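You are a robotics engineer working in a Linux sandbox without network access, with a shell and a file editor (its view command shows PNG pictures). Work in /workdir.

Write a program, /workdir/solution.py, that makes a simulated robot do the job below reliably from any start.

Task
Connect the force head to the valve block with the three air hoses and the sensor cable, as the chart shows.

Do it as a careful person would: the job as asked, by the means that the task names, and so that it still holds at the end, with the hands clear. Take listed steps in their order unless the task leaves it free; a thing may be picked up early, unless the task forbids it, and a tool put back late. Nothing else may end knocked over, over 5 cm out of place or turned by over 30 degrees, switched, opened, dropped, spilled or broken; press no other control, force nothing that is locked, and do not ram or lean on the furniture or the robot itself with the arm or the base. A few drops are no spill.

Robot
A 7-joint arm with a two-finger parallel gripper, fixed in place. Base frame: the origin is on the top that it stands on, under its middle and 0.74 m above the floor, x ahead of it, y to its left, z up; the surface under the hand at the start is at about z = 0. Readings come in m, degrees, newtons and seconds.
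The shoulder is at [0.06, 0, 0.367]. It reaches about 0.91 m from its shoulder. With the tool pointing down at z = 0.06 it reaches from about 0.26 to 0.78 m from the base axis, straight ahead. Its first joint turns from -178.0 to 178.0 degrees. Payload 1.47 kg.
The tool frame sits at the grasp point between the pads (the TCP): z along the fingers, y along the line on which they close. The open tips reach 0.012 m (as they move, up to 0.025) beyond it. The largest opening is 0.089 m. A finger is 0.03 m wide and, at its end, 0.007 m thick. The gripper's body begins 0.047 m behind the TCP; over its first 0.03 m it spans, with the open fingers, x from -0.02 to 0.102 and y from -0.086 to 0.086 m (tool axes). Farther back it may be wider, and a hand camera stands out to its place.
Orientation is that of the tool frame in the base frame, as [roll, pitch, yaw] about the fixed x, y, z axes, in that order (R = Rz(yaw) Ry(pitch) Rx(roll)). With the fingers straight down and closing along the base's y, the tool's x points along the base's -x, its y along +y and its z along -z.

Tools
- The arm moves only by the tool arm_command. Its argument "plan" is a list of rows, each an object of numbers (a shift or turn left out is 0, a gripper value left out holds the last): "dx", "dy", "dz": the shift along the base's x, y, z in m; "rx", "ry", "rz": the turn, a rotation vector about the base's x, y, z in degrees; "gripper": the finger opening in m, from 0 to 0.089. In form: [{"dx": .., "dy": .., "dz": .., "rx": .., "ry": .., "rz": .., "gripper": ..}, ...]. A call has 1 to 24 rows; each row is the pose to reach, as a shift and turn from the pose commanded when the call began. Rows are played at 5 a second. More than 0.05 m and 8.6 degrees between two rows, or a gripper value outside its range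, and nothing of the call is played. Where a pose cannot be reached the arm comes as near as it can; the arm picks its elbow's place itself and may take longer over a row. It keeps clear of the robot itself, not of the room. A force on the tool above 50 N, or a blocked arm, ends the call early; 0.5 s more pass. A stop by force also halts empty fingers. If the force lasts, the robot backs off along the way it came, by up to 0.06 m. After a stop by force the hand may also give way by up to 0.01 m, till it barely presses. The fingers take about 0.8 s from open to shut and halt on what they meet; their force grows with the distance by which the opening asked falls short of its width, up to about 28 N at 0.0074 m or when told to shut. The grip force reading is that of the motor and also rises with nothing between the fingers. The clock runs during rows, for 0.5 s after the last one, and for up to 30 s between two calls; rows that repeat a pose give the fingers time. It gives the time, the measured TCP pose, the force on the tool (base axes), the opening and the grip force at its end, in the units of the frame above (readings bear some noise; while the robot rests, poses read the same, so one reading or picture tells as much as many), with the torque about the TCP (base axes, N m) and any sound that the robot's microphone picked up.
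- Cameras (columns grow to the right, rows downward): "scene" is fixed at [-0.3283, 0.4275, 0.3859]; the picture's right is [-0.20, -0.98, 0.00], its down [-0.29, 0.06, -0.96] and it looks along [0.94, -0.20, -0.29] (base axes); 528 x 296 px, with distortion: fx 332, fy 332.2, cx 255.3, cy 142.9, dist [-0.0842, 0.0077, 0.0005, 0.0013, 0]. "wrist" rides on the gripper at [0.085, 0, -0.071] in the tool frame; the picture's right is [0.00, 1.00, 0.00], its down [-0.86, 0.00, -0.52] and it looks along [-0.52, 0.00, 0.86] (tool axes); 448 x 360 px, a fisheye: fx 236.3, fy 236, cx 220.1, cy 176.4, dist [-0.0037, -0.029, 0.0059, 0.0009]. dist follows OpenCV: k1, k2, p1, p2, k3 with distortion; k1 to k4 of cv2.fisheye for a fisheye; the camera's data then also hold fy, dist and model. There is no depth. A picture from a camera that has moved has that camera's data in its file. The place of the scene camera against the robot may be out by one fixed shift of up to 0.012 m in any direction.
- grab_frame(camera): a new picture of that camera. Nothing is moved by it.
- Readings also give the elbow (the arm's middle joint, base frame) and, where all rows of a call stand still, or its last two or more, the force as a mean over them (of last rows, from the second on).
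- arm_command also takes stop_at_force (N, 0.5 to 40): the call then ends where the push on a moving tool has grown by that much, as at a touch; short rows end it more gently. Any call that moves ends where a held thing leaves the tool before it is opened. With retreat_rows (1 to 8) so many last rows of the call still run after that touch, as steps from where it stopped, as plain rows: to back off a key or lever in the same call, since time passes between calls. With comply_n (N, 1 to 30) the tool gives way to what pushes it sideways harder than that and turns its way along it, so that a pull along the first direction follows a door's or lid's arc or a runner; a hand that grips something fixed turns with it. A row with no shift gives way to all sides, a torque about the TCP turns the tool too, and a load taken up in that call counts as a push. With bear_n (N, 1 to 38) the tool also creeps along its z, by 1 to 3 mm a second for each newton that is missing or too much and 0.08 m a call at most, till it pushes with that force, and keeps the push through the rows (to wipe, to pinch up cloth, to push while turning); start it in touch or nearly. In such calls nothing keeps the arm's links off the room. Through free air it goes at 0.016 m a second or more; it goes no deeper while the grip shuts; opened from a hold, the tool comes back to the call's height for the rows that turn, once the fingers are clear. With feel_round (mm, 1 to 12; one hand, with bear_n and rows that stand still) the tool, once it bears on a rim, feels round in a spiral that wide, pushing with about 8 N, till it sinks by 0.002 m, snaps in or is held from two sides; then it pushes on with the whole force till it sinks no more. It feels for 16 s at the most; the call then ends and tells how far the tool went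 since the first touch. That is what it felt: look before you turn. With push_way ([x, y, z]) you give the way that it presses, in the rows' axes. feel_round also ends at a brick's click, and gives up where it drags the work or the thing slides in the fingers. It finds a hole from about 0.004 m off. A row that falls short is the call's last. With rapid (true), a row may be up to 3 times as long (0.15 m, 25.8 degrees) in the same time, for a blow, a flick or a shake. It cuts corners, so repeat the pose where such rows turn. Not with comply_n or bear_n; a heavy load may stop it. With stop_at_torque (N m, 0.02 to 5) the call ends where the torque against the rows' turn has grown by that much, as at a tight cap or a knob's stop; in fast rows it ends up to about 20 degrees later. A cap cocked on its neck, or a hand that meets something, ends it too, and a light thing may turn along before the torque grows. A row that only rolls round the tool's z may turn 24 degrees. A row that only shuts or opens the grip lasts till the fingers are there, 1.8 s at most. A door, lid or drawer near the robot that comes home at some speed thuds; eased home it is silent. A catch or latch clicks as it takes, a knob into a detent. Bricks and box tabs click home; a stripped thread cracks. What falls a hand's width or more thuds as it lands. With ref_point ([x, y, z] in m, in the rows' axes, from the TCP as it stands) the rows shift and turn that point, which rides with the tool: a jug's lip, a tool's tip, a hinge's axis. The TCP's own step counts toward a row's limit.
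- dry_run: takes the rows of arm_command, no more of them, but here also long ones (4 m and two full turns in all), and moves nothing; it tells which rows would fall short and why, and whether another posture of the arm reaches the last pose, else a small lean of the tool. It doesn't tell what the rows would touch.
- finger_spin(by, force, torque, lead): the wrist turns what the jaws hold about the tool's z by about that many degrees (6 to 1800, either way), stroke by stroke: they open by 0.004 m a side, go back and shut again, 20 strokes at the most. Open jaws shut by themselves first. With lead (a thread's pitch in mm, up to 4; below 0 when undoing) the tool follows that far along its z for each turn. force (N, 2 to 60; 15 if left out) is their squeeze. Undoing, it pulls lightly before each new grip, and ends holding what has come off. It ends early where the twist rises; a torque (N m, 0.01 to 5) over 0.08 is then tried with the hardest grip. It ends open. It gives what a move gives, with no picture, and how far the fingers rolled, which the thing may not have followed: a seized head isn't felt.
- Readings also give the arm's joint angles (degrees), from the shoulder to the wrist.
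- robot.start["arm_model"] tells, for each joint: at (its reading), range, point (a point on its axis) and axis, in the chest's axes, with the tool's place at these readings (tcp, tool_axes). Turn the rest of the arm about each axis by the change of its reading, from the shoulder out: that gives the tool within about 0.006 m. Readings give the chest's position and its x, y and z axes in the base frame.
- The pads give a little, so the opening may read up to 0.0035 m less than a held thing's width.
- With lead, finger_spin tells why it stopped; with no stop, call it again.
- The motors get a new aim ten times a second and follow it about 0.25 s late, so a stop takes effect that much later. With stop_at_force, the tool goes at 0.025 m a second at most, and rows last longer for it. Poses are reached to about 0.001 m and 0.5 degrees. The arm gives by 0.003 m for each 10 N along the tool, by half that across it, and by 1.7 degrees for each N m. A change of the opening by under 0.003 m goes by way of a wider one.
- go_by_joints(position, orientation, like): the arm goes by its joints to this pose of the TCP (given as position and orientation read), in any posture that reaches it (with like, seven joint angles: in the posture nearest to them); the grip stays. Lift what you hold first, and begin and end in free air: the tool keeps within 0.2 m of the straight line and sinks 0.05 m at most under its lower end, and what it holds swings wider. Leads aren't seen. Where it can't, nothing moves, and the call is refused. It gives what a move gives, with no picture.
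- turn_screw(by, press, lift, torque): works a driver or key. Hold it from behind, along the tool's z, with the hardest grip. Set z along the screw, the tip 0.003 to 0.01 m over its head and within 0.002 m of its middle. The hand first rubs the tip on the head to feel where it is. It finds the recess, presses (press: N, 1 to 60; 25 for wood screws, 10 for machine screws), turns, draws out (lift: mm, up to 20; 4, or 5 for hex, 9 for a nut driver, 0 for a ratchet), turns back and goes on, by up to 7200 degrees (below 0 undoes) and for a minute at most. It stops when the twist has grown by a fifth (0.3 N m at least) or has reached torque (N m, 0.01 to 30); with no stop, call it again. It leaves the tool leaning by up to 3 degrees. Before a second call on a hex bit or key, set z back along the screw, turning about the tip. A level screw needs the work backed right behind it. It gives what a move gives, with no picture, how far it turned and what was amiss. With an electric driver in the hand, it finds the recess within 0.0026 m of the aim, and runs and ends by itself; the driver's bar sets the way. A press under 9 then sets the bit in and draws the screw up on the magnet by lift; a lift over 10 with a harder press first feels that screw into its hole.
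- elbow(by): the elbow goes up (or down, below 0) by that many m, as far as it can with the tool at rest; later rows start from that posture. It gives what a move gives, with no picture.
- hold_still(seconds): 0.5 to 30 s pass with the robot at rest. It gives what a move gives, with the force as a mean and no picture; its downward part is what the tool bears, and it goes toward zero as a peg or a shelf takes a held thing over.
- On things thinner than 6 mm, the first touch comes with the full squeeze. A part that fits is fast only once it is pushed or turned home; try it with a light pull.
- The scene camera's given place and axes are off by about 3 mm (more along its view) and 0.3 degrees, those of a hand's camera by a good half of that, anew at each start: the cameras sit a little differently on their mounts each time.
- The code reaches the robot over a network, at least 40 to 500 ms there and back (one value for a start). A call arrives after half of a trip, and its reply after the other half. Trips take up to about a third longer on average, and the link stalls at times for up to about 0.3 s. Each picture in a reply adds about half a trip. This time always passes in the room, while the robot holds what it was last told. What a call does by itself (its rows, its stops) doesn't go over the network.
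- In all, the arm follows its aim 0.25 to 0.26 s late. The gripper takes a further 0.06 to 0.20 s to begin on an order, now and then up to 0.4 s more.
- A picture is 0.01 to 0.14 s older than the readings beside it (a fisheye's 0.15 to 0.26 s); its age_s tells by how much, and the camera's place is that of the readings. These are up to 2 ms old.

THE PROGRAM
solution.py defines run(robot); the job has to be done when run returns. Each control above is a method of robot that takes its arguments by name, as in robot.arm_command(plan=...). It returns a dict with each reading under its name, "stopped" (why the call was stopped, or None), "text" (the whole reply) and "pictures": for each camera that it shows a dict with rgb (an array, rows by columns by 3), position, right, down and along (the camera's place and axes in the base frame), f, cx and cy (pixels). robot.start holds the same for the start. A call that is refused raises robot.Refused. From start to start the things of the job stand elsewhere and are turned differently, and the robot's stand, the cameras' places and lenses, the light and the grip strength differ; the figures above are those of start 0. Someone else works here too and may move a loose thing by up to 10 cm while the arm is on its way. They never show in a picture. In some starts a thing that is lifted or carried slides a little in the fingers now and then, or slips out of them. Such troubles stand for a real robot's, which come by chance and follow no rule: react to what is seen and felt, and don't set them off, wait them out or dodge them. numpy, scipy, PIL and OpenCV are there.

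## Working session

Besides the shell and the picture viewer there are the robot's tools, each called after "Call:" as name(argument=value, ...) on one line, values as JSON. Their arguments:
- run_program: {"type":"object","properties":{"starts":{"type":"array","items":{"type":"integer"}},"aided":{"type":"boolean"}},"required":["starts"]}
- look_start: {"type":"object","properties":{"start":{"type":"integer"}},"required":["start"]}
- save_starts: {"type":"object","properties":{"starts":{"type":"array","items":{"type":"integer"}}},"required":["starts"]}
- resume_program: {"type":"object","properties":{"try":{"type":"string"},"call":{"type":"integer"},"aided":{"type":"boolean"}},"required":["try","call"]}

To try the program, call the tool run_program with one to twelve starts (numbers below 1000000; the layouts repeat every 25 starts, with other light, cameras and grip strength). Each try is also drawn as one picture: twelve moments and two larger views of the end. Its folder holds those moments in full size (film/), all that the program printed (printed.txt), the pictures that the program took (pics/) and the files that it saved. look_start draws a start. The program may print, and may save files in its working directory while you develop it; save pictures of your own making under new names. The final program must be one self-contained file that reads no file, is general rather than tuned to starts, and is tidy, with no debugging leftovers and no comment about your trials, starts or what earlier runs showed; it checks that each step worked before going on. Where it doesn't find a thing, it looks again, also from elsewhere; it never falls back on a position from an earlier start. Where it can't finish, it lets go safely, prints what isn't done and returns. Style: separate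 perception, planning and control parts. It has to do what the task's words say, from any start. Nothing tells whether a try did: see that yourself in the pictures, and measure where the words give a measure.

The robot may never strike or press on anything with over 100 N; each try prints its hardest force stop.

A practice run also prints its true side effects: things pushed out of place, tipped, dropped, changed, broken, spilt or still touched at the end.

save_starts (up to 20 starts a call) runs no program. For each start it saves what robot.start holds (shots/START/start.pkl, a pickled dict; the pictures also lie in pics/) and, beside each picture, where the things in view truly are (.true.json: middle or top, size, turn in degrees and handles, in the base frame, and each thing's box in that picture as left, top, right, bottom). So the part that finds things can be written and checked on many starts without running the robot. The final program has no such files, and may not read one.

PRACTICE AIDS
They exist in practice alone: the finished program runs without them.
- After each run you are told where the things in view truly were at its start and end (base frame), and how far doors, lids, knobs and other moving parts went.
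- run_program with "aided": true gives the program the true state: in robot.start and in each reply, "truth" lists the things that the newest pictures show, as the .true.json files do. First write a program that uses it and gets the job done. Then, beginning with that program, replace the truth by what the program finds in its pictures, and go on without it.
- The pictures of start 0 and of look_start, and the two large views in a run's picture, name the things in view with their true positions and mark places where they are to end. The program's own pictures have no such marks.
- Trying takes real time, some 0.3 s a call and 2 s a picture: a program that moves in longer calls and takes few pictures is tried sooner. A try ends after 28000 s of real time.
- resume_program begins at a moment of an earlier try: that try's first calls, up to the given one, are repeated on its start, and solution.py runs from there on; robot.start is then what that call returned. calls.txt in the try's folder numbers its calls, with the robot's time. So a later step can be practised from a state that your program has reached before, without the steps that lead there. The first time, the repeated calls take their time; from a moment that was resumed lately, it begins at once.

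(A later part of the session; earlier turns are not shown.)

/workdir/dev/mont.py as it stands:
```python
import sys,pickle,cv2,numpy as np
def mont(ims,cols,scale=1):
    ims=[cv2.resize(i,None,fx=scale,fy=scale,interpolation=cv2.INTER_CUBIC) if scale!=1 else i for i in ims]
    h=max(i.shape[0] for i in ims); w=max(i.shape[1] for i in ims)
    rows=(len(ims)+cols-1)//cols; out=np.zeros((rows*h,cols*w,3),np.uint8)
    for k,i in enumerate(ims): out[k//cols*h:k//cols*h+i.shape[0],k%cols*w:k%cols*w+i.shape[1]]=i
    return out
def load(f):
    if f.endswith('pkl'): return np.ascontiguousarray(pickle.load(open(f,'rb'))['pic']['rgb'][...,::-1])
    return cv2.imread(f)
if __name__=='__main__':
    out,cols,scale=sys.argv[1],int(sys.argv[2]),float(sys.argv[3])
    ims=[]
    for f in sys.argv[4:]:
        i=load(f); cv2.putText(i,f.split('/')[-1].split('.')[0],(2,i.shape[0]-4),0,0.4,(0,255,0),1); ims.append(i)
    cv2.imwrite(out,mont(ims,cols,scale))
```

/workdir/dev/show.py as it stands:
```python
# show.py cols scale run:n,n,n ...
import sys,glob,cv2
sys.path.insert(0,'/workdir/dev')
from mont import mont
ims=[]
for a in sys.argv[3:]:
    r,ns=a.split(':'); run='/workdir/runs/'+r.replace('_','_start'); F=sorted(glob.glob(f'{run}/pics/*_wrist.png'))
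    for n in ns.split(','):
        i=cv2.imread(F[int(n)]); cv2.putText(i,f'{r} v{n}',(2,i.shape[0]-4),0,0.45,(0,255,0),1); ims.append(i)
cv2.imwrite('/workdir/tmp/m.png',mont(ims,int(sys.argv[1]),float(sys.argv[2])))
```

View /workdir/tmp/m.png

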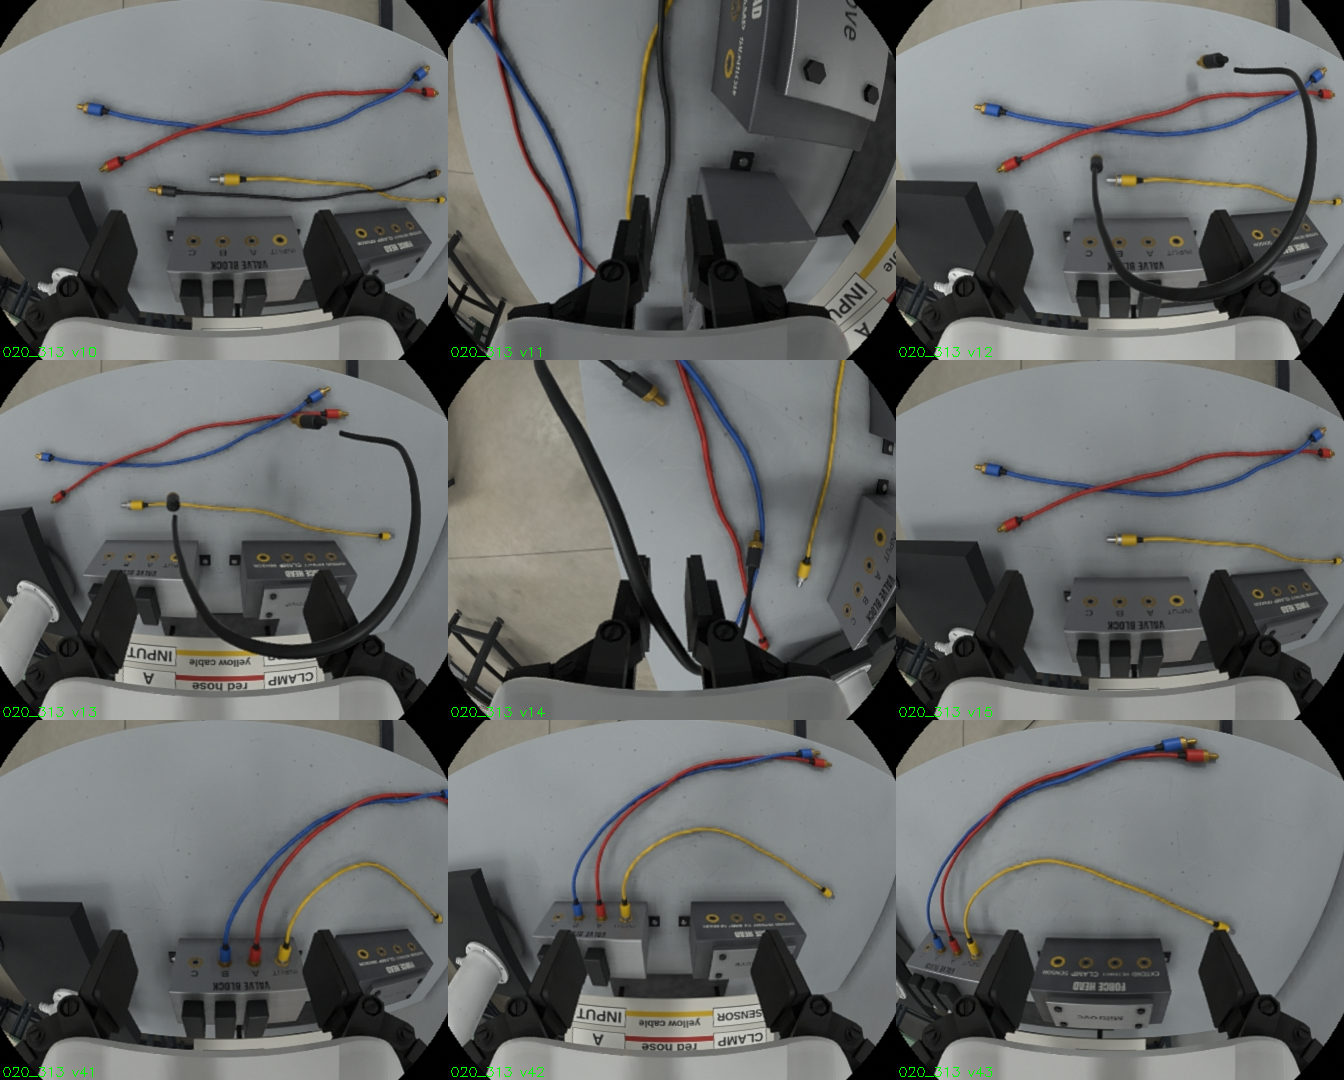

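```bash
cd /workdir && grep -n -v option runs/020_start313/log.txt | sed -n '/ v55 /,/ v101 /p' | cut -c1-220; python dev/drift.py 020_313 560 900 | cut -c1-230
```

```text
78:t435 v55 plan black -1 G(0.495 0.329 t0 h-151 st0.109 f-151 r0) G(0.456 0.357 t0 h-166 st0.109 f-166 r0)
79:t442 v56 seen G(0.500 0.330 t0 h-153 st0.114 f-147 r0) 4.30 [44.80 28.10 -8.40 110.40 6.30 41.90 3.10]
80:t448 v56 down 0.20 0.0000 [0.20 -1.30 0.40]
81:t451 v56 grip [0.50 0.33 0.0260] 0.0057
82:t456 v56 !! Trouble with the black lead's plug on the near block: the hose caught or slipped.
86:t519 v68 plan yellow 1 G(0.802 0.131 t20 h-24 st0.035 f-24 r0) None
87:t526 v69 seen G(0.801 0.132 t20 h-24 st0.035 f-24 r-8) 0.60 [15.40 57.20 -4.10 65.20 -12.70 42.20 -133.90]
88:t532 v69 down 0.48 20.00 [1.10 0.30 -0.20]
89:t535 v70 astride 1.78 0 0.44
90:t537 v70 grip [0.79 0.14 0.0310] 0.0147
91:t542 v71 held [-0.70 -0.42 0.75] 0 0.85 0.40 0.0147 [47.20 40.40 -23.30 108.70 -4.30 43.00 -59.10]
92:t548 v71 felt 11.43 [0.72 -11.43 1.91]
93:t552 v71 pushed 0.0231 True [0.94 -23.12 0.53] 18.30
96:t570 v74 plan red 1 G(0.381 0.371 t0 h-120 st0.291 f71 r0) G(0.521 0.247 t0 h-203 st0.291 f-12 r0)
97:t574 v75 seen G(0.404 0.365 t0 h-111 st0.296 f81 r0) 4.81 [50.60 19.20 -1.60 123.60 0.80 37.30 -11.70]
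98:t577 v76 seen G(0.403 0.371 t0 h-114 st0.301 f78 r0) 3.26 [47.10 21.50 -0.40 121.40 0.60 36.90 -22.40]
99:t579 v77 seen G(0.404 0.376 t0 h-113 st0.306 f79 r0) 3.26 [47.90 22.20 -0.70 120.60 0.70 37.10 -19.40]
100:t585 v77 down 0.40 0.0000 [-0.30 -0.70 0.30]
101:t588 v77 grip [0.40 0.38 0.0262] 0.0053
102:t604 v77 !! Trouble with the red lead's plug on the far block: the hose caught or slipped.
106:t634 v79 plan blue 1 G(0.554 0.377 t0 h-22 st0.035 f-22 r50) None
107:t639 v80 seen G(0.556 0.377 t0 h-22 st0.035 f-22 r50) 0.45 [22.70 42.70 18.70 87.90 -16.10 52.20 -110.70]
108:t645 v80 down 0.0000 0.0000 [1.00 -1.10 0.50]
109:t650 v81 astride -0.48 0 0.74
110:t652 v81 grip [0.56 0.38 0.0260] 0.0149
111:t657 v82 held [-0.58 -1.22 1.24] 0 -0.25 0.59 0.0149 [11.30 51.20 4.60 84.40 -5.10 44.70 -72.40]
112:t662 v82 felt 9.86 [0.21 -9.86 -0.50]
113:t667 v82 pushed 0.0194 True [0.51 -19.40 0.90] -1.40
115:t713 v91 plan red 1 G(0.317 0.395 t0 h14 st0.229 f14 r0) G(0.569 0.260 t0 h-18 st0.229 f-18 r0)
116:t719 v92 seen G(0.318 0.384 t0 h36 st0.229 f36 r0) 2.37 [48.80 17.00 8.00 128.00 -4.20 35.40 -134.00]
117:t723 v93 seen G(0.315 0.389 t0 h33 st0.229 f33 r0) 2.37 [44.10 15.80 11.90 130.20 -5.80 34.40 -155.30]
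118:t730 v93 down 0.40 0.0000 [-1.00 -0.10 1.00]
119:t732 v93 grip [0.31 0.39 0.0261] 0.0046
120:t740 v93 !! Trouble with the red lead's plug on the far block: the hose caught or slipped.
122:t768 v96 plan red 1 G(0.291 0.389 t0 h-107 st0.267 f73 r0) G(0.535 0.271 t0 h-186 st0.267 f-6 r0)
123:t772 v97 seen None None [55.10 13.90 4.20 132.30 -2.10 33.70 -11.70]
124:t772 v97 !! Trouble with the red lead's plug on the far block: it cannot be taken where it was seen.
126:t787 v100 plan red 1 G(0.289 0.365 t0 h-88 st0.291 f92 r0) G(0.513 0.270 t0 h-180 st0.291 f0 r0)
127:t791 v101 seen None None [53.40 11.10 4.10 137.00 -1.30 32.10 -33.00]
  565 0.474 0.256 0.300 h-90 0.089 {}                      d(  0.9  -0.1   2.7) dh -0.1 r  0.0 t -0.1 f[0.3, 0.2, 0.8] w0.0887 
  569 0.314 0.276 0.220 h-90 0.089 {}                      d(  0.7   0.6   0.5) dh -0.1 r  0.0 t -0.1 f[0.3, 0.3, 0.0] w0.0887 
  574 0.381 0.371 0.150 h-120 0.018 {}                     d(  0.2  -1.1   3.4) dh  0.2 r -0.0 t  0.2 f[0.1, 0.0, -0.4] w0.0177 
  577 0.404 0.365 0.150 h-111 0.018 {}                     d( -0.3   0.2  -2.5) dh -0.4 r -0.1 t -0.2 f[-0.2, -0.7, 0.3] w0.0177 
  579 0.403 0.371 0.150 h-114 0.018 {}                     d( -0.8   0.6  -3.4) dh  0.2 r -0.1 t -0.3 f[-0.3, -0.3, 0.0] w0.0177 
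  582 0.404 0.376 0.050 h-113 None {}                      d( -0.7  -1.3   1.0) dh -0.8 r -0.0 t  0.4 f[0.4, -0.6, 0.2] w0.0177 
  583 0.404 0.376 0.030 h-113 None {F5}                    d(  0.1  -0.8   0.2) dh -0.8 r  0.0 t  0.3 f[0.0, 0.5, -0.4] w0.0177 
  585 0.404 0.376 0.021 h-113 None {F3}                    d( -0.3  -0.3   4.4) dh -0.8 r  0.0 t  0.3 f[-0.3, -0.7, 0.3] w0.0177 stopped in row 6: FORCE/line
  586 0.404 0.376 0.026 h-113 None {}                      d( -0.5  -0.5   0.2) dh -0.3 r -0.1 t -0.2 f[-0.4, -0.1, -0.6] w0.0177 
  588 0.404 0.376 0.026 h-113 0.0 {}                       d( -0.4  -0.5   0.2) dh -0.3 r -0.1 t -0.2 f[0.1, -0.5, 0.1] w0.0053 
  604 0.458 0.220 0.245 h-166 None {F10}                   d( -5.2   0.8  -3.0) dh  4.8 r  0.2 t -0.2 f[-3.5, -2.1, -8.1] w0.0053 stopped in row 24: FORCE/line
  618 0.404 0.376 0.110 h-113 None {F10}                   d( -4.6  -4.5  -4.0) dh -0.6 r -0.4 t  0.2 f[-1.0, -4.0, -1.7] w0.0053 
  621 0.404 0.376 0.030 h-113 None {F4}                    d( -2.7  -1.7  -1.7) dh -0.6 r -0.3 t -0.1 f[-1.0, -2.1, 0.5] w0.0053 
  623 0.404 0.376 0.030 h-113 0.024 {}                     d( -2.9  -1.9  -1.8) dh -0.6 r -0.3 t -0.0 f[-0.9, -0.6, 0.4] w0.0239 
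  625 0.404 0.376 0.160 h-113 None {}                      d( -2.3  -1.5  -2.2) dh -0.6 r -0.3 t -0.0 f[-0.2, -2.2, -0.5] w0.0239 
  628 0.634 0.276 0.220 h-90 0.089 {}                      d( -2.0  -1.7  -2.0) dh  0.1 r -0.3 t -0.3 f[-0.2, 0.0, -1.1] w0.0885 
  633 0.474 0.256 0.300 h-90 0.089 {}                      d( -3.1  -1.8  -2.5) dh  0.0 r -0.1 t -0.1 f[-1.0, 0.5, -0.5] w0.0885 
  639 0.554 0.377 0.150 h-22 0.024 {}                      d(  0.6  -0.6  -0.3) dh -0.6 r -0.1 t  0.0 f[-0.5, 0.0, -0.5] w0.0246 
  641 0.602 0.358 0.050 h-22 None {}                       d(  1.0   0.3   1.8) dh -0.1 r -0.1 t -0.0 f[0.1, 0.5, 0.6] w0.0246 
  643 0.602 0.358 0.030 h-22 None {F5}                     d( -0.2  -0.3  -1.0) dh -0.1 r -0.2 t  0.0 f[-0.2, -0.3, 0.5] w0.0246 
  645 0.602 0.358 0.021 h-22 None {F3}                     d(  0.5   0.5   4.0) dh -0.1 r -0.1 t -0.0 f[1.0, -1.1, 0.5] w0.0246 stopped in row 6: FORCE/line
  646 0.602 0.358 0.027 h-22 None {}                       d(  0.2   0.6   0.4) dh -0.1 r -0.1 t -0.0 f[0.9, -0.1, 0.1] w0.0246 
  648 0.556 0.377 0.027 h-22 None {F8}                     d( -0.2   0.1  -0.9) dh  0.4 r -0.1 t  0.1 f[-0.4, -0.5, -0.3] w0.0246 
  650 0.556 0.377 0.027 h-22 None {}                       d( -0.1  -0.2  -1.0) dh  0.4 r -0.1 t  0.1 f[0.4, 0.0, -0.8] w0.0246 
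  652 0.556 0.377 0.027 h-22 0.0 {}                        d( -0.1  -0.2  -1.0) dh  0.4 r -0.1 t  0.1 f[-0.7, -0.4, 1.0] w0.0149 
  656 0.672 0.163 0.110 h-90 None {}                       d(  0.7   0.8   1.1) dh  0.1 r  0.0 t -0.1 f[-0.2, -0.1, -0.7] w0.0149 
  657 0.672 0.163 0.074 h-90 None {}                       d( -0.5  -0.5   0.0) dh  0.2 r  0.0 t -0.0 f[-1.1, -0.7, 0.0] w0.0149 
  659 0.672 0.149 0.072 h-90 None {}                       d(  0.6  -0.6   0.7) dh  0.2 r  0.0 t -0.0 f[-0.1, 0.0, -1.0] w0.0149 
  662 0.672 0.094 0.072 h-90 None {F12}                    d(  0.4  37.8   0.2) dh  0.7 r  0.0 t -0.6 f[-0.2, 0.6, -0.5] w0.0149 stopped in row 14: FORCE/line
  667 0.672 0.077 0.072 h-89 None {F29}                    d( -0.1  45.0   2.1) dh  0.6 r  0.8 t -1.4 f[-0.1, 1.7, -0.5] w0.0149 heard: snap stopped in row 19: FORCE/line
  669 0.672 0.140 0.072 h-88 None {F7}                     d(  0.0 -17.8   2.0) dh -0.4 r  0.7 t -1.0 f[-0.2, -0.9, 0.9] w0.0149 stopped in row 8: FORCE/line
  671 0.672 0.122 0.072 h-88 0.024 {}                      d(  0.0   0.1   1.9) dh -0.4 r  0.8 t -1.5 f[0.0, 0.5, 0.4] w0.0236 
  672 0.672 0.122 0.160 h-88 None {}                       d( -0.2  -0.1   0.6) dh -0.4 r  0.8 t -1.5 f[0.4, 0.3, 0.0] w0.0236 
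  675 0.634 0.276 0.220 h-90 0.089 {}                      d( -2.0   1.0   0.9) dh  0.3 r  0.1 t -0.4 f[-0.4, -0.3, 0.0] w0.0889 
  679 0.474 0.256 0.300 h-90 0.089 {}                      d( -1.4   0.3   1.2) dh  0.3 r  0.1 t -0.4 f[1.3, 0.3, 0.5] w0.0889 
  684 0.314 0.276 0.220 h-90 0.089 {}                      d( -0.3  -2.0   0.2) dh -0.2 r  0.0 t  0.1 f[0.1, 0.6, 0.0] w0.0889 
  691 0.674 0.316 0.220 h-90 0.089 {}                      d( -1.0   0.9  -0.6) dh -0.2 r  0.0 t  0.1 f[-0.2, 0.0, -0.1] w0.0889 
  696 0.514 0.296 0.300 h-90 0.089 {}                      d( -0.2   0.1   0.9) dh -0.2 r  0.0 t  0.1 f[-0.3, -0.4, 0.4] w0.0889 
  700 0.354 0.316 0.220 h-90 0.089 {}                      d( -0.4  -1.1   0.1) dh -0.2 r  0.0 t  0.1 f[-0.2, 0.4, 0.6] w0.0889 
  704 0.594 0.316 0.220 h-90 0.089 {}                      d(  0.9  -1.4   0.2) dh -0.1 r  0.1 t  0.1 f[1.2, -0.4, -0.1] w0.0889 
  709 0.434 0.296 0.300 h-90 0.089 {}                      d(  0.3  -1.4  -0.5) dh -0.1 r  0.1 t  0.1 f[1.6, 0.1, -0.4] w0.0889 
  713 0.274 0.316 0.220 h-90 0.089 {}                      d( -1.4  -1.4   0.6) dh -0.1 r  0.1 t  0.1 f[0.6, 0.1, -0.3] w0.0889 
  719 0.317 0.395 0.150 h14 0.018 {}                       d(  0.5  -0.5  -0.4) dh -0.1 r -0.2 t -0.0 f[0.0, 0.2, -1.1] w0.0178 
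  723 0.318 0.384 0.150 h36 0.018 {}                       d( -0.2  -0.1   0.0) dh -0.4 r  0.0 t  0.2 f[0.2, 0.8, -1.1] w0.0178 
  726 0.315 0.389 0.050 h33 None {}                        d(  0.1   1.3   0.5) dh -0.3 r -0.1 t  0.0 f[0.5, 0.2, 0.0] w0.0178 
  728 0.315 0.389 0.030 h33 None {F5}                      d(  0.3   0.1   0.1) dh -0.3 r -0.1 t  0.0 f[0.3, 0.2, 0.2] w0.0178 
  730 0.315 0.389 0.021 h33 None {F3}                      d( -0.2   0.2   4.4) dh -0.3 r  0.0 t  0.0 f[-1.0, -0.1, 1.0] w0.0178 stopped in row 6: FORCE/line
  730 0.315 0.389 0.026 h33 None {}                        d( -0.1   0.3   0.1) dh -0.3 r -0.1 t  0.0 f[-0.9, 0.2, -0.3] w0.0178 
  732 0.315 0.389 0.026 h33 0.0 {}                         d( -0.1   0.3   0.1) dh -0.3 r -0.1 t  0.0 f[0.2, -0.6, -0.7] w0.0046 
  740 0.357 0.318 0.259 h14 None {F10}                     d(-88.0  44.4 -86.1) dh 18.8 r -0.1 t  0.0 f[2.8, -5.3, -3.8] w0.0046 stopped in row 11: FORCE/line
  746 0.315 0.389 0.110 h33 None {F10}                     d(  0.4  -7.0  -0.5) dh -0.3 r -0.1 t  0.0 f[0.2, -0.7, 0.7] w0.0046 
  749 0.315 0.389 0.030 h33 None {F4}                      d( -0.3  -6.9  -0.2) dh -0.3 r -0.1 t  0.1 f[0.2, 1.2, -1.2] w0.0046 
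  751 0.315 0.389 0.030 h33 0.024 {}                       d( -0.7  -8.1  -0.3) dh -0.3 r -0.1 t  0.1 f[0.1, 0.6, 0.3] w0.024 
  753 0.315 0.389 0.160 h33 None {}                        d(  0.1  -6.1  -0.9) dh -0.2 r  0.0 t  0.1 f[0.2, -0.3, 0.3] w0.024 
  758 0.594 0.316 0.220 h-90 0.089 {}                      d( -0.3  -6.4   0.0) dh -0.1 r -0.2 t -0.2 f[-0.8, 0.5, 0.6] w0.0888 
  763 0.434 0.296 0.300 h-90 0.089 {}                      d(  0.1  -0.5  -0.7) dh -0.1 r -0.2 t -0.2 f[0.3, 0.4, 0.7] w0.0888 
  767 0.274 0.316 0.220 h-90 0.089 {}                      d(  0.2  -1.2   0.2) dh -0.1 r  0.1 t -0.0 f[0.4, 1.8, 0.3] w0.0888 
  772 0.291 0.389 0.150 h-107 0.018 {}                     d( -0.1   0.3   0.9) dh -0.4 r  0.2 t -0.1 f[-0.3, 0.2, -0.5] w0.0178 
  777 0.594 0.316 0.220 h-90 0.089 {}                      d(  1.2  -1.5  -0.2) dh -0.1 r -0.1 t -0.0 f[-0.1, -0.4, -0.3] w0.0884 
  782 0.434 0.296 0.300 h-90 0.089 {}                      d( -0.3  -1.2  -1.2) dh -0.1 r -0.1 t -0.0 f[-0.1, -0.4, -0.2] w0.0884 
  786 0.274 0.316 0.220 h-90 0.089 {}                      d( -0.7  -0.1   0.6) dh -0.1 r -0.1 t -0.0 f[0.4, -0.3, 0.0] w0.0884 
  791 0.289 0.365 0.150 h-88 0.018 {}                      d(  1.2  -2.1  -2.2) dh -0.4 r -0.2 t  0.1 f[1.1, -0.1, 0.3] w0.0181 
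  796 0.594 0.316 0.220 h-90 0.089 {}                      d(  0.4  -0.1   1.5) dh  0.1 r  0.2 t  0.1 f[-0.6, 0.7, -0.5] w0.0889 
  800 0.434 0.296 0.300 h-90 0.089 {}                      d( -1.8   1.4  -0.6) dh  0.1 r  0.2 t  0.1 f[-0.1, -0.5, -0.1] w0.0889 
  804 0.274 0.316 0.220 h-90 0.089 {}                      d( -1.7  -1.4  -0.7) dh  0.1 r  0.2 t  0.1 f[-0.6, -0.4, -0.4] w0.0889 
  808 0.291 0.389 0.150 h-105 0.018 {}                     d( -1.0  -0.6   1.3) dh -0.3 r -0.1 t  0.1 f[0.0, -0.1, 1.4] w0.0175 
  813 0.594 0.316 0.220 h-90 0.089 {}                      d( -0.2   0.3  -0.1) dh  0.1 r  0.2 t -0.0 f[-0.1, 0.3, 0.1] w0.0892 
  818 0.434 0.296 0.300 h-90 0.089 {}                      d( -1.7   0.8  -0.8) dh  0.1 r  0.2 t -0.0 f[0.5, -0.3, 0.3] w0.0892 
  822 0.274 0.316 0.220 h-90 0.089 {}                      d( -2.0   0.0  -0.1) dh  0.1 r  0.2 t -0.0 f[-0.5, 0.6, 0.1] w0.0892 
  827 0.289 0.365 0.150 h-91 0.018 {}                      d(  0.5  -0.7  -1.7) dh  0.1 r -0.1 t -0.1 f[-0.4, 0.7, 0.2] w0.0177 
  832 0.594 0.316 0.220 h-90 0.089 {}                      d(  0.5  -0.3  -0.2) dh  0.1 r -0.1 t  0.2 f[0.9, 0.8, 0.4] w0.0888 
  837 0.434 0.296 0.300 h-90 0.089 {}                      d( -0.4  -1.3   1.4) dh  0.1 r  0.0 t -0.0 f[0.6, 0.8, -0.2] w0.0888 
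  841 0.274 0.316 0.220 h-90 0.089 {}                      d(  1.2   0.2  -0.4) dh  0.1 r  0.0 t -0.0 f[0.1, 0.0, -0.5] w0.0888 
  844 0.291 0.389 0.150 h-108 0.018 {}                     d(  0.1   0.5   0.4) dh  0.3 r  0.2 t  0.1 f[0.4, -0.6, 0.1] w0.0176 
  850 0.594 0.316 0.220 h-90 0.089 {}                      d( -1.0  -0.3  -0.1) dh -0.2 r  0.0 t  0.1 f[-0.7, 0.6, -0.1] w0.0889 
  855 0.434 0.296 0.300 h-90 0.089 {}                      d( -1.0  -1.3  -0.3) dh -0.2 r  0.0 t  0.1 f[0.2, -0.1, -0.2] w0.0889 
  859 0.274 0.316 0.220 h-90 0.089 {}                      d(  2.3  -1.0   0.3) dh -0.2 r -0.1 t  0.1 f[-0.2, 0.5, -0.6] w0.0889 
  864 0.289 0.365 0.150 h-89 0.018 {}                      d(  1.1  -0.8  -2.1) dh  0.0 r -0.1 t -0.0 f[0.4, -0.5, 0.0] w0.0175 
  869 0.594 0.316 0.220 h-90 0.089 {}                      d(  0.6   0.7  -0.8) dh  0.2 r  0.0 t  0.2 f[-0.2, -0.2, 0.1] w0.0887 
  873 0.434 0.296 0.300 h-90 0.089 {}                      d( -0.3  -1.1   0.0) dh  0.2 r  0.0 t  0.2 f[0.4, 0.4, 0.0] w0.0887 
  878 0.274 0.316 0.220 h-90 0.089 {}                      d(  1.2  -0.1  -2.0) dh  0.2 r  0.0 t  0.2 f[0.0, -0.6, 0.0] w0.0887 
  882 0.339 0.146 0.170 h-90 0.089 {}                      d( -1.5  -1.2   2.8) dh  0.2 r  0.0 t  0.2 f[0.5, 0.1, 0.3] w0.0887 
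  886 0.609 0.146 0.170 h-90 0.089 {}                      d( -1.0   0.7  -0.5) dh  0.2 r  0.0 t  0.2 f[-0.1, -0.4, 0.1] w0.0887 
  890 0.314 0.276 0.220 h-90 0.089 {}                      d( -0.1   1.9  -2.9) dh  0.2 r  0.0 t  0.2 f[0.5, -0.8, -0.6] w0.0887 
  894 0.474 0.256 0.300 h-90 0.089 {}                      d( -0.1  -4.1   2.5) dh -0.1 r  0.1 t -0.1 f[-0.4, -0.1, -0.2] w0.0887 
  898 0.634 0.276 0.220 h-90 0.089 {}                      d( -0.6   1.0  -0.6) dh -0.0 r  0.1 t -0.1 f[-0.1, 0.1, 0.4] w0.0887 
```

```bash
cd /workdir && python dev/show.py 4 0.8 020_313:58,67,73,74,75,77,78,79,90,91,92,95,96,97,100,101
```

```text
(no output)
```

View /workdir/tmp/m.png

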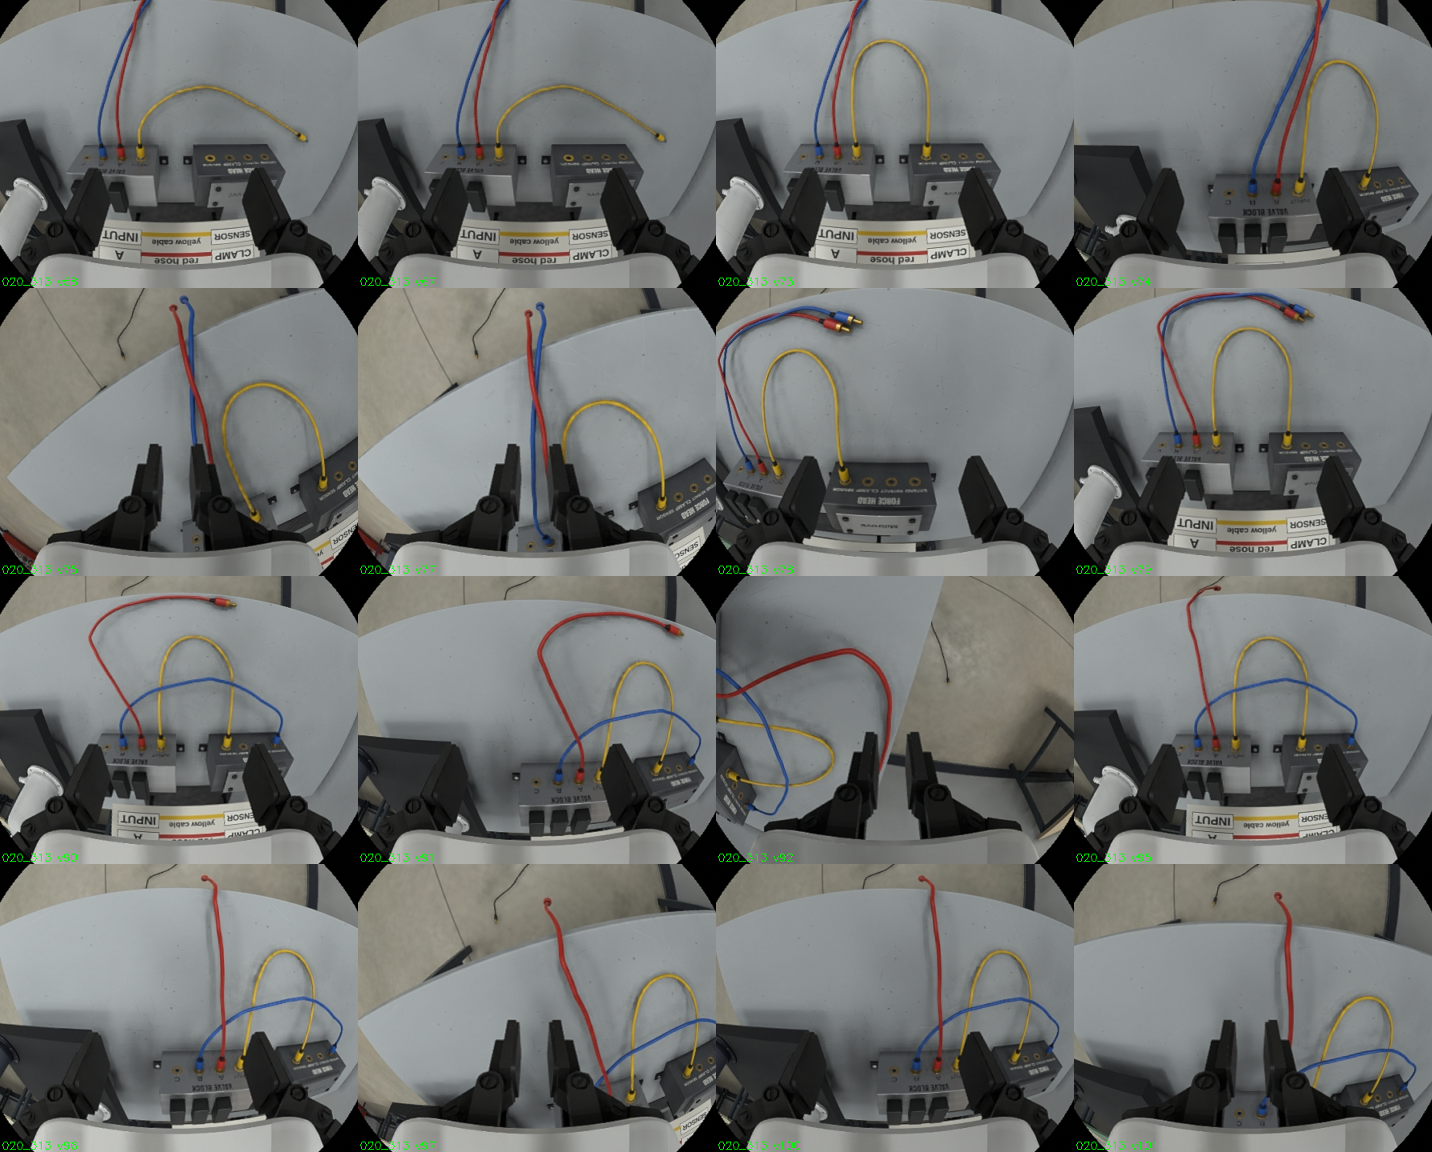

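```bash
cd /workdir && python dev/show.py 4 0.8 020_306:10,12,15,27,28,31,34,36,38,40,42,43 020_317:27,29,41,43 && cp tmp/m.png tmp/m1.png && V=1 python dev/t_step.py 2 1.5 020_313:94:1 020_313:95:1 020_313:96:1 020_313:97:1 | tail -20; cat dev/t_step.py
```

```text
   option red -0.61 0.00 [] None G(0.291 0.389 t0 h-107 s267 r0) G(0.535 0.271 t0 h-186 s267 r0)
020_313:94:1 -> ('red', 'G(0.291 0.389 t0 h-107 s267 r0)', 'G(0.535 0.271 t0 h-186 s267 r0)', np.float64(0.0)) 1.8 0.1
   option red -0.61 0.00 [] None G(0.316 0.389 t0 h-93 s275 r0) G(0.527 0.273 t0 h-183 s275 r0)
020_313:95:1 -> ('red', 'G(0.316 0.389 t0 h-93 s275 r0)', 'G(0.527 0.273 t0 h-183 s275 r0)', np.float64(0.0)) 1.3 0.0
   option red -0.61 0.00 [] None G(0.333 0.392 t0 h-81 s275 r0) G(0.527 0.273 t0 h-183 s275 r0)
020_313:96:1 -> ('red', 'G(0.333 0.392 t0 h-81 s275 r0)', 'G(0.527 0.273 t0 h-183 s275 r0)', np.float64(0.0)) 1.7 0.0
   option red -0.61 0.00 [] None G(0.327 0.391 t0 h-88 s275 r0) G(0.529 0.267 t0 h-186 s275 r0)
020_313:97:1 -> ('red', 'G(0.327 0.391 t0 h-88 s275 r0)', 'G(0.529 0.267 t0 h-186 s275 r0)', np.float64(0.0)) 1.6 0.1
# t_step.py cols scale run:view:side ...
from data import *
import time
W={'yellow':[0,3],'red':[1,2],'blue':[2,0],'black':[3,1]}
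def f(x):
    if isinstance(x,S.Grasp): return 'G(%.3f %.3f t%.0f h%.0f s%.0f r%.0f)'%(*x.place[:2],x.pose.tilt,x.heading,x.station*1e3,x.run_in*1e3)
    if isinstance(x,S.Plug): return 'P(%.2f %.2f h%.0f)'%(*x.middle[:2],x.heading)
    if isinstance(x,list): return '['+' '.join(map(f,x))+']'
    return '%.2f'%x if isinstance(x,float) else str(x)
if os.environ.get('V'): S.LOG=lambda *a: print(*map(f,a))
def box(im,v,g,col,pose=None):
    c=(pose or g.landing).fingertips
    for s in (-1,1):
        P=np.array([(x,s*y,0) for x,y in ((-.015,g.opening/2),(.015,g.opening/2),(.015,g.opening/2+.007),(-.015,g.opening/2+.007),(-.015,g.opening/2))])
        drawpath(im,v,S.level(c+S.turned(P,g.heading)),SC,col)
SC=float(sys.argv[2]); ims=[]
for a in sys.argv[3:]:
    r,n,side=a.split(':'); run='/workdir/runs/'+r.replace('_','_start'); side=int(side)
    v,bench=vload(run,int(n)); t0=time.time(); M=S.TableMap(v,bench)
    ports=[p for p in S.ports_of(bench,W) if p.side==side and not any(q.side==side and q.colour==p.colour for q in bench.filled)]
    sg=[s for s in (S.sight(p,M) for p in ports) if s]; t1=time.time()
    st=S.next_step(sg,{p:S.Record() for p in ports},None)
    print(a,'->',st and (st.port.colour,f(st.grasp),f(st.rest),round(st.hardship,2)),round(t1-t0,1),round(time.time()-t1,1))
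    im=cv2.resize(u8(v.rgb),None,fx=SC,fy=SC,interpolation=cv2.INTER_CUBIC)
    for s in sg:
        drawpath(im,v,S.level(s.end.hose,bench.hose_height(s.port.colour,s.end.hose)[:,None]-0.004),SC,(255,255,255))
        if s.end.plug: drawplug(im,v,s.end.plug,SC)
    if st:
        box(im,v,st.grasp,(0,255,0))
        if st.rest: box(im,v,st.rest,(255,0,255)); drawpath(im,v,np.array([st.rest.place,st.plug_place]),SC,(255,0,255))
    cv2.putText(im,a,(2,im.shape[0]-int(110*SC)),0,0.5,(0,255,0),1); ims.append(im[:int(260*SC)])
cv2.imwrite('tmp/m.png',mont(ims,int(sys.argv[1]),1))
```

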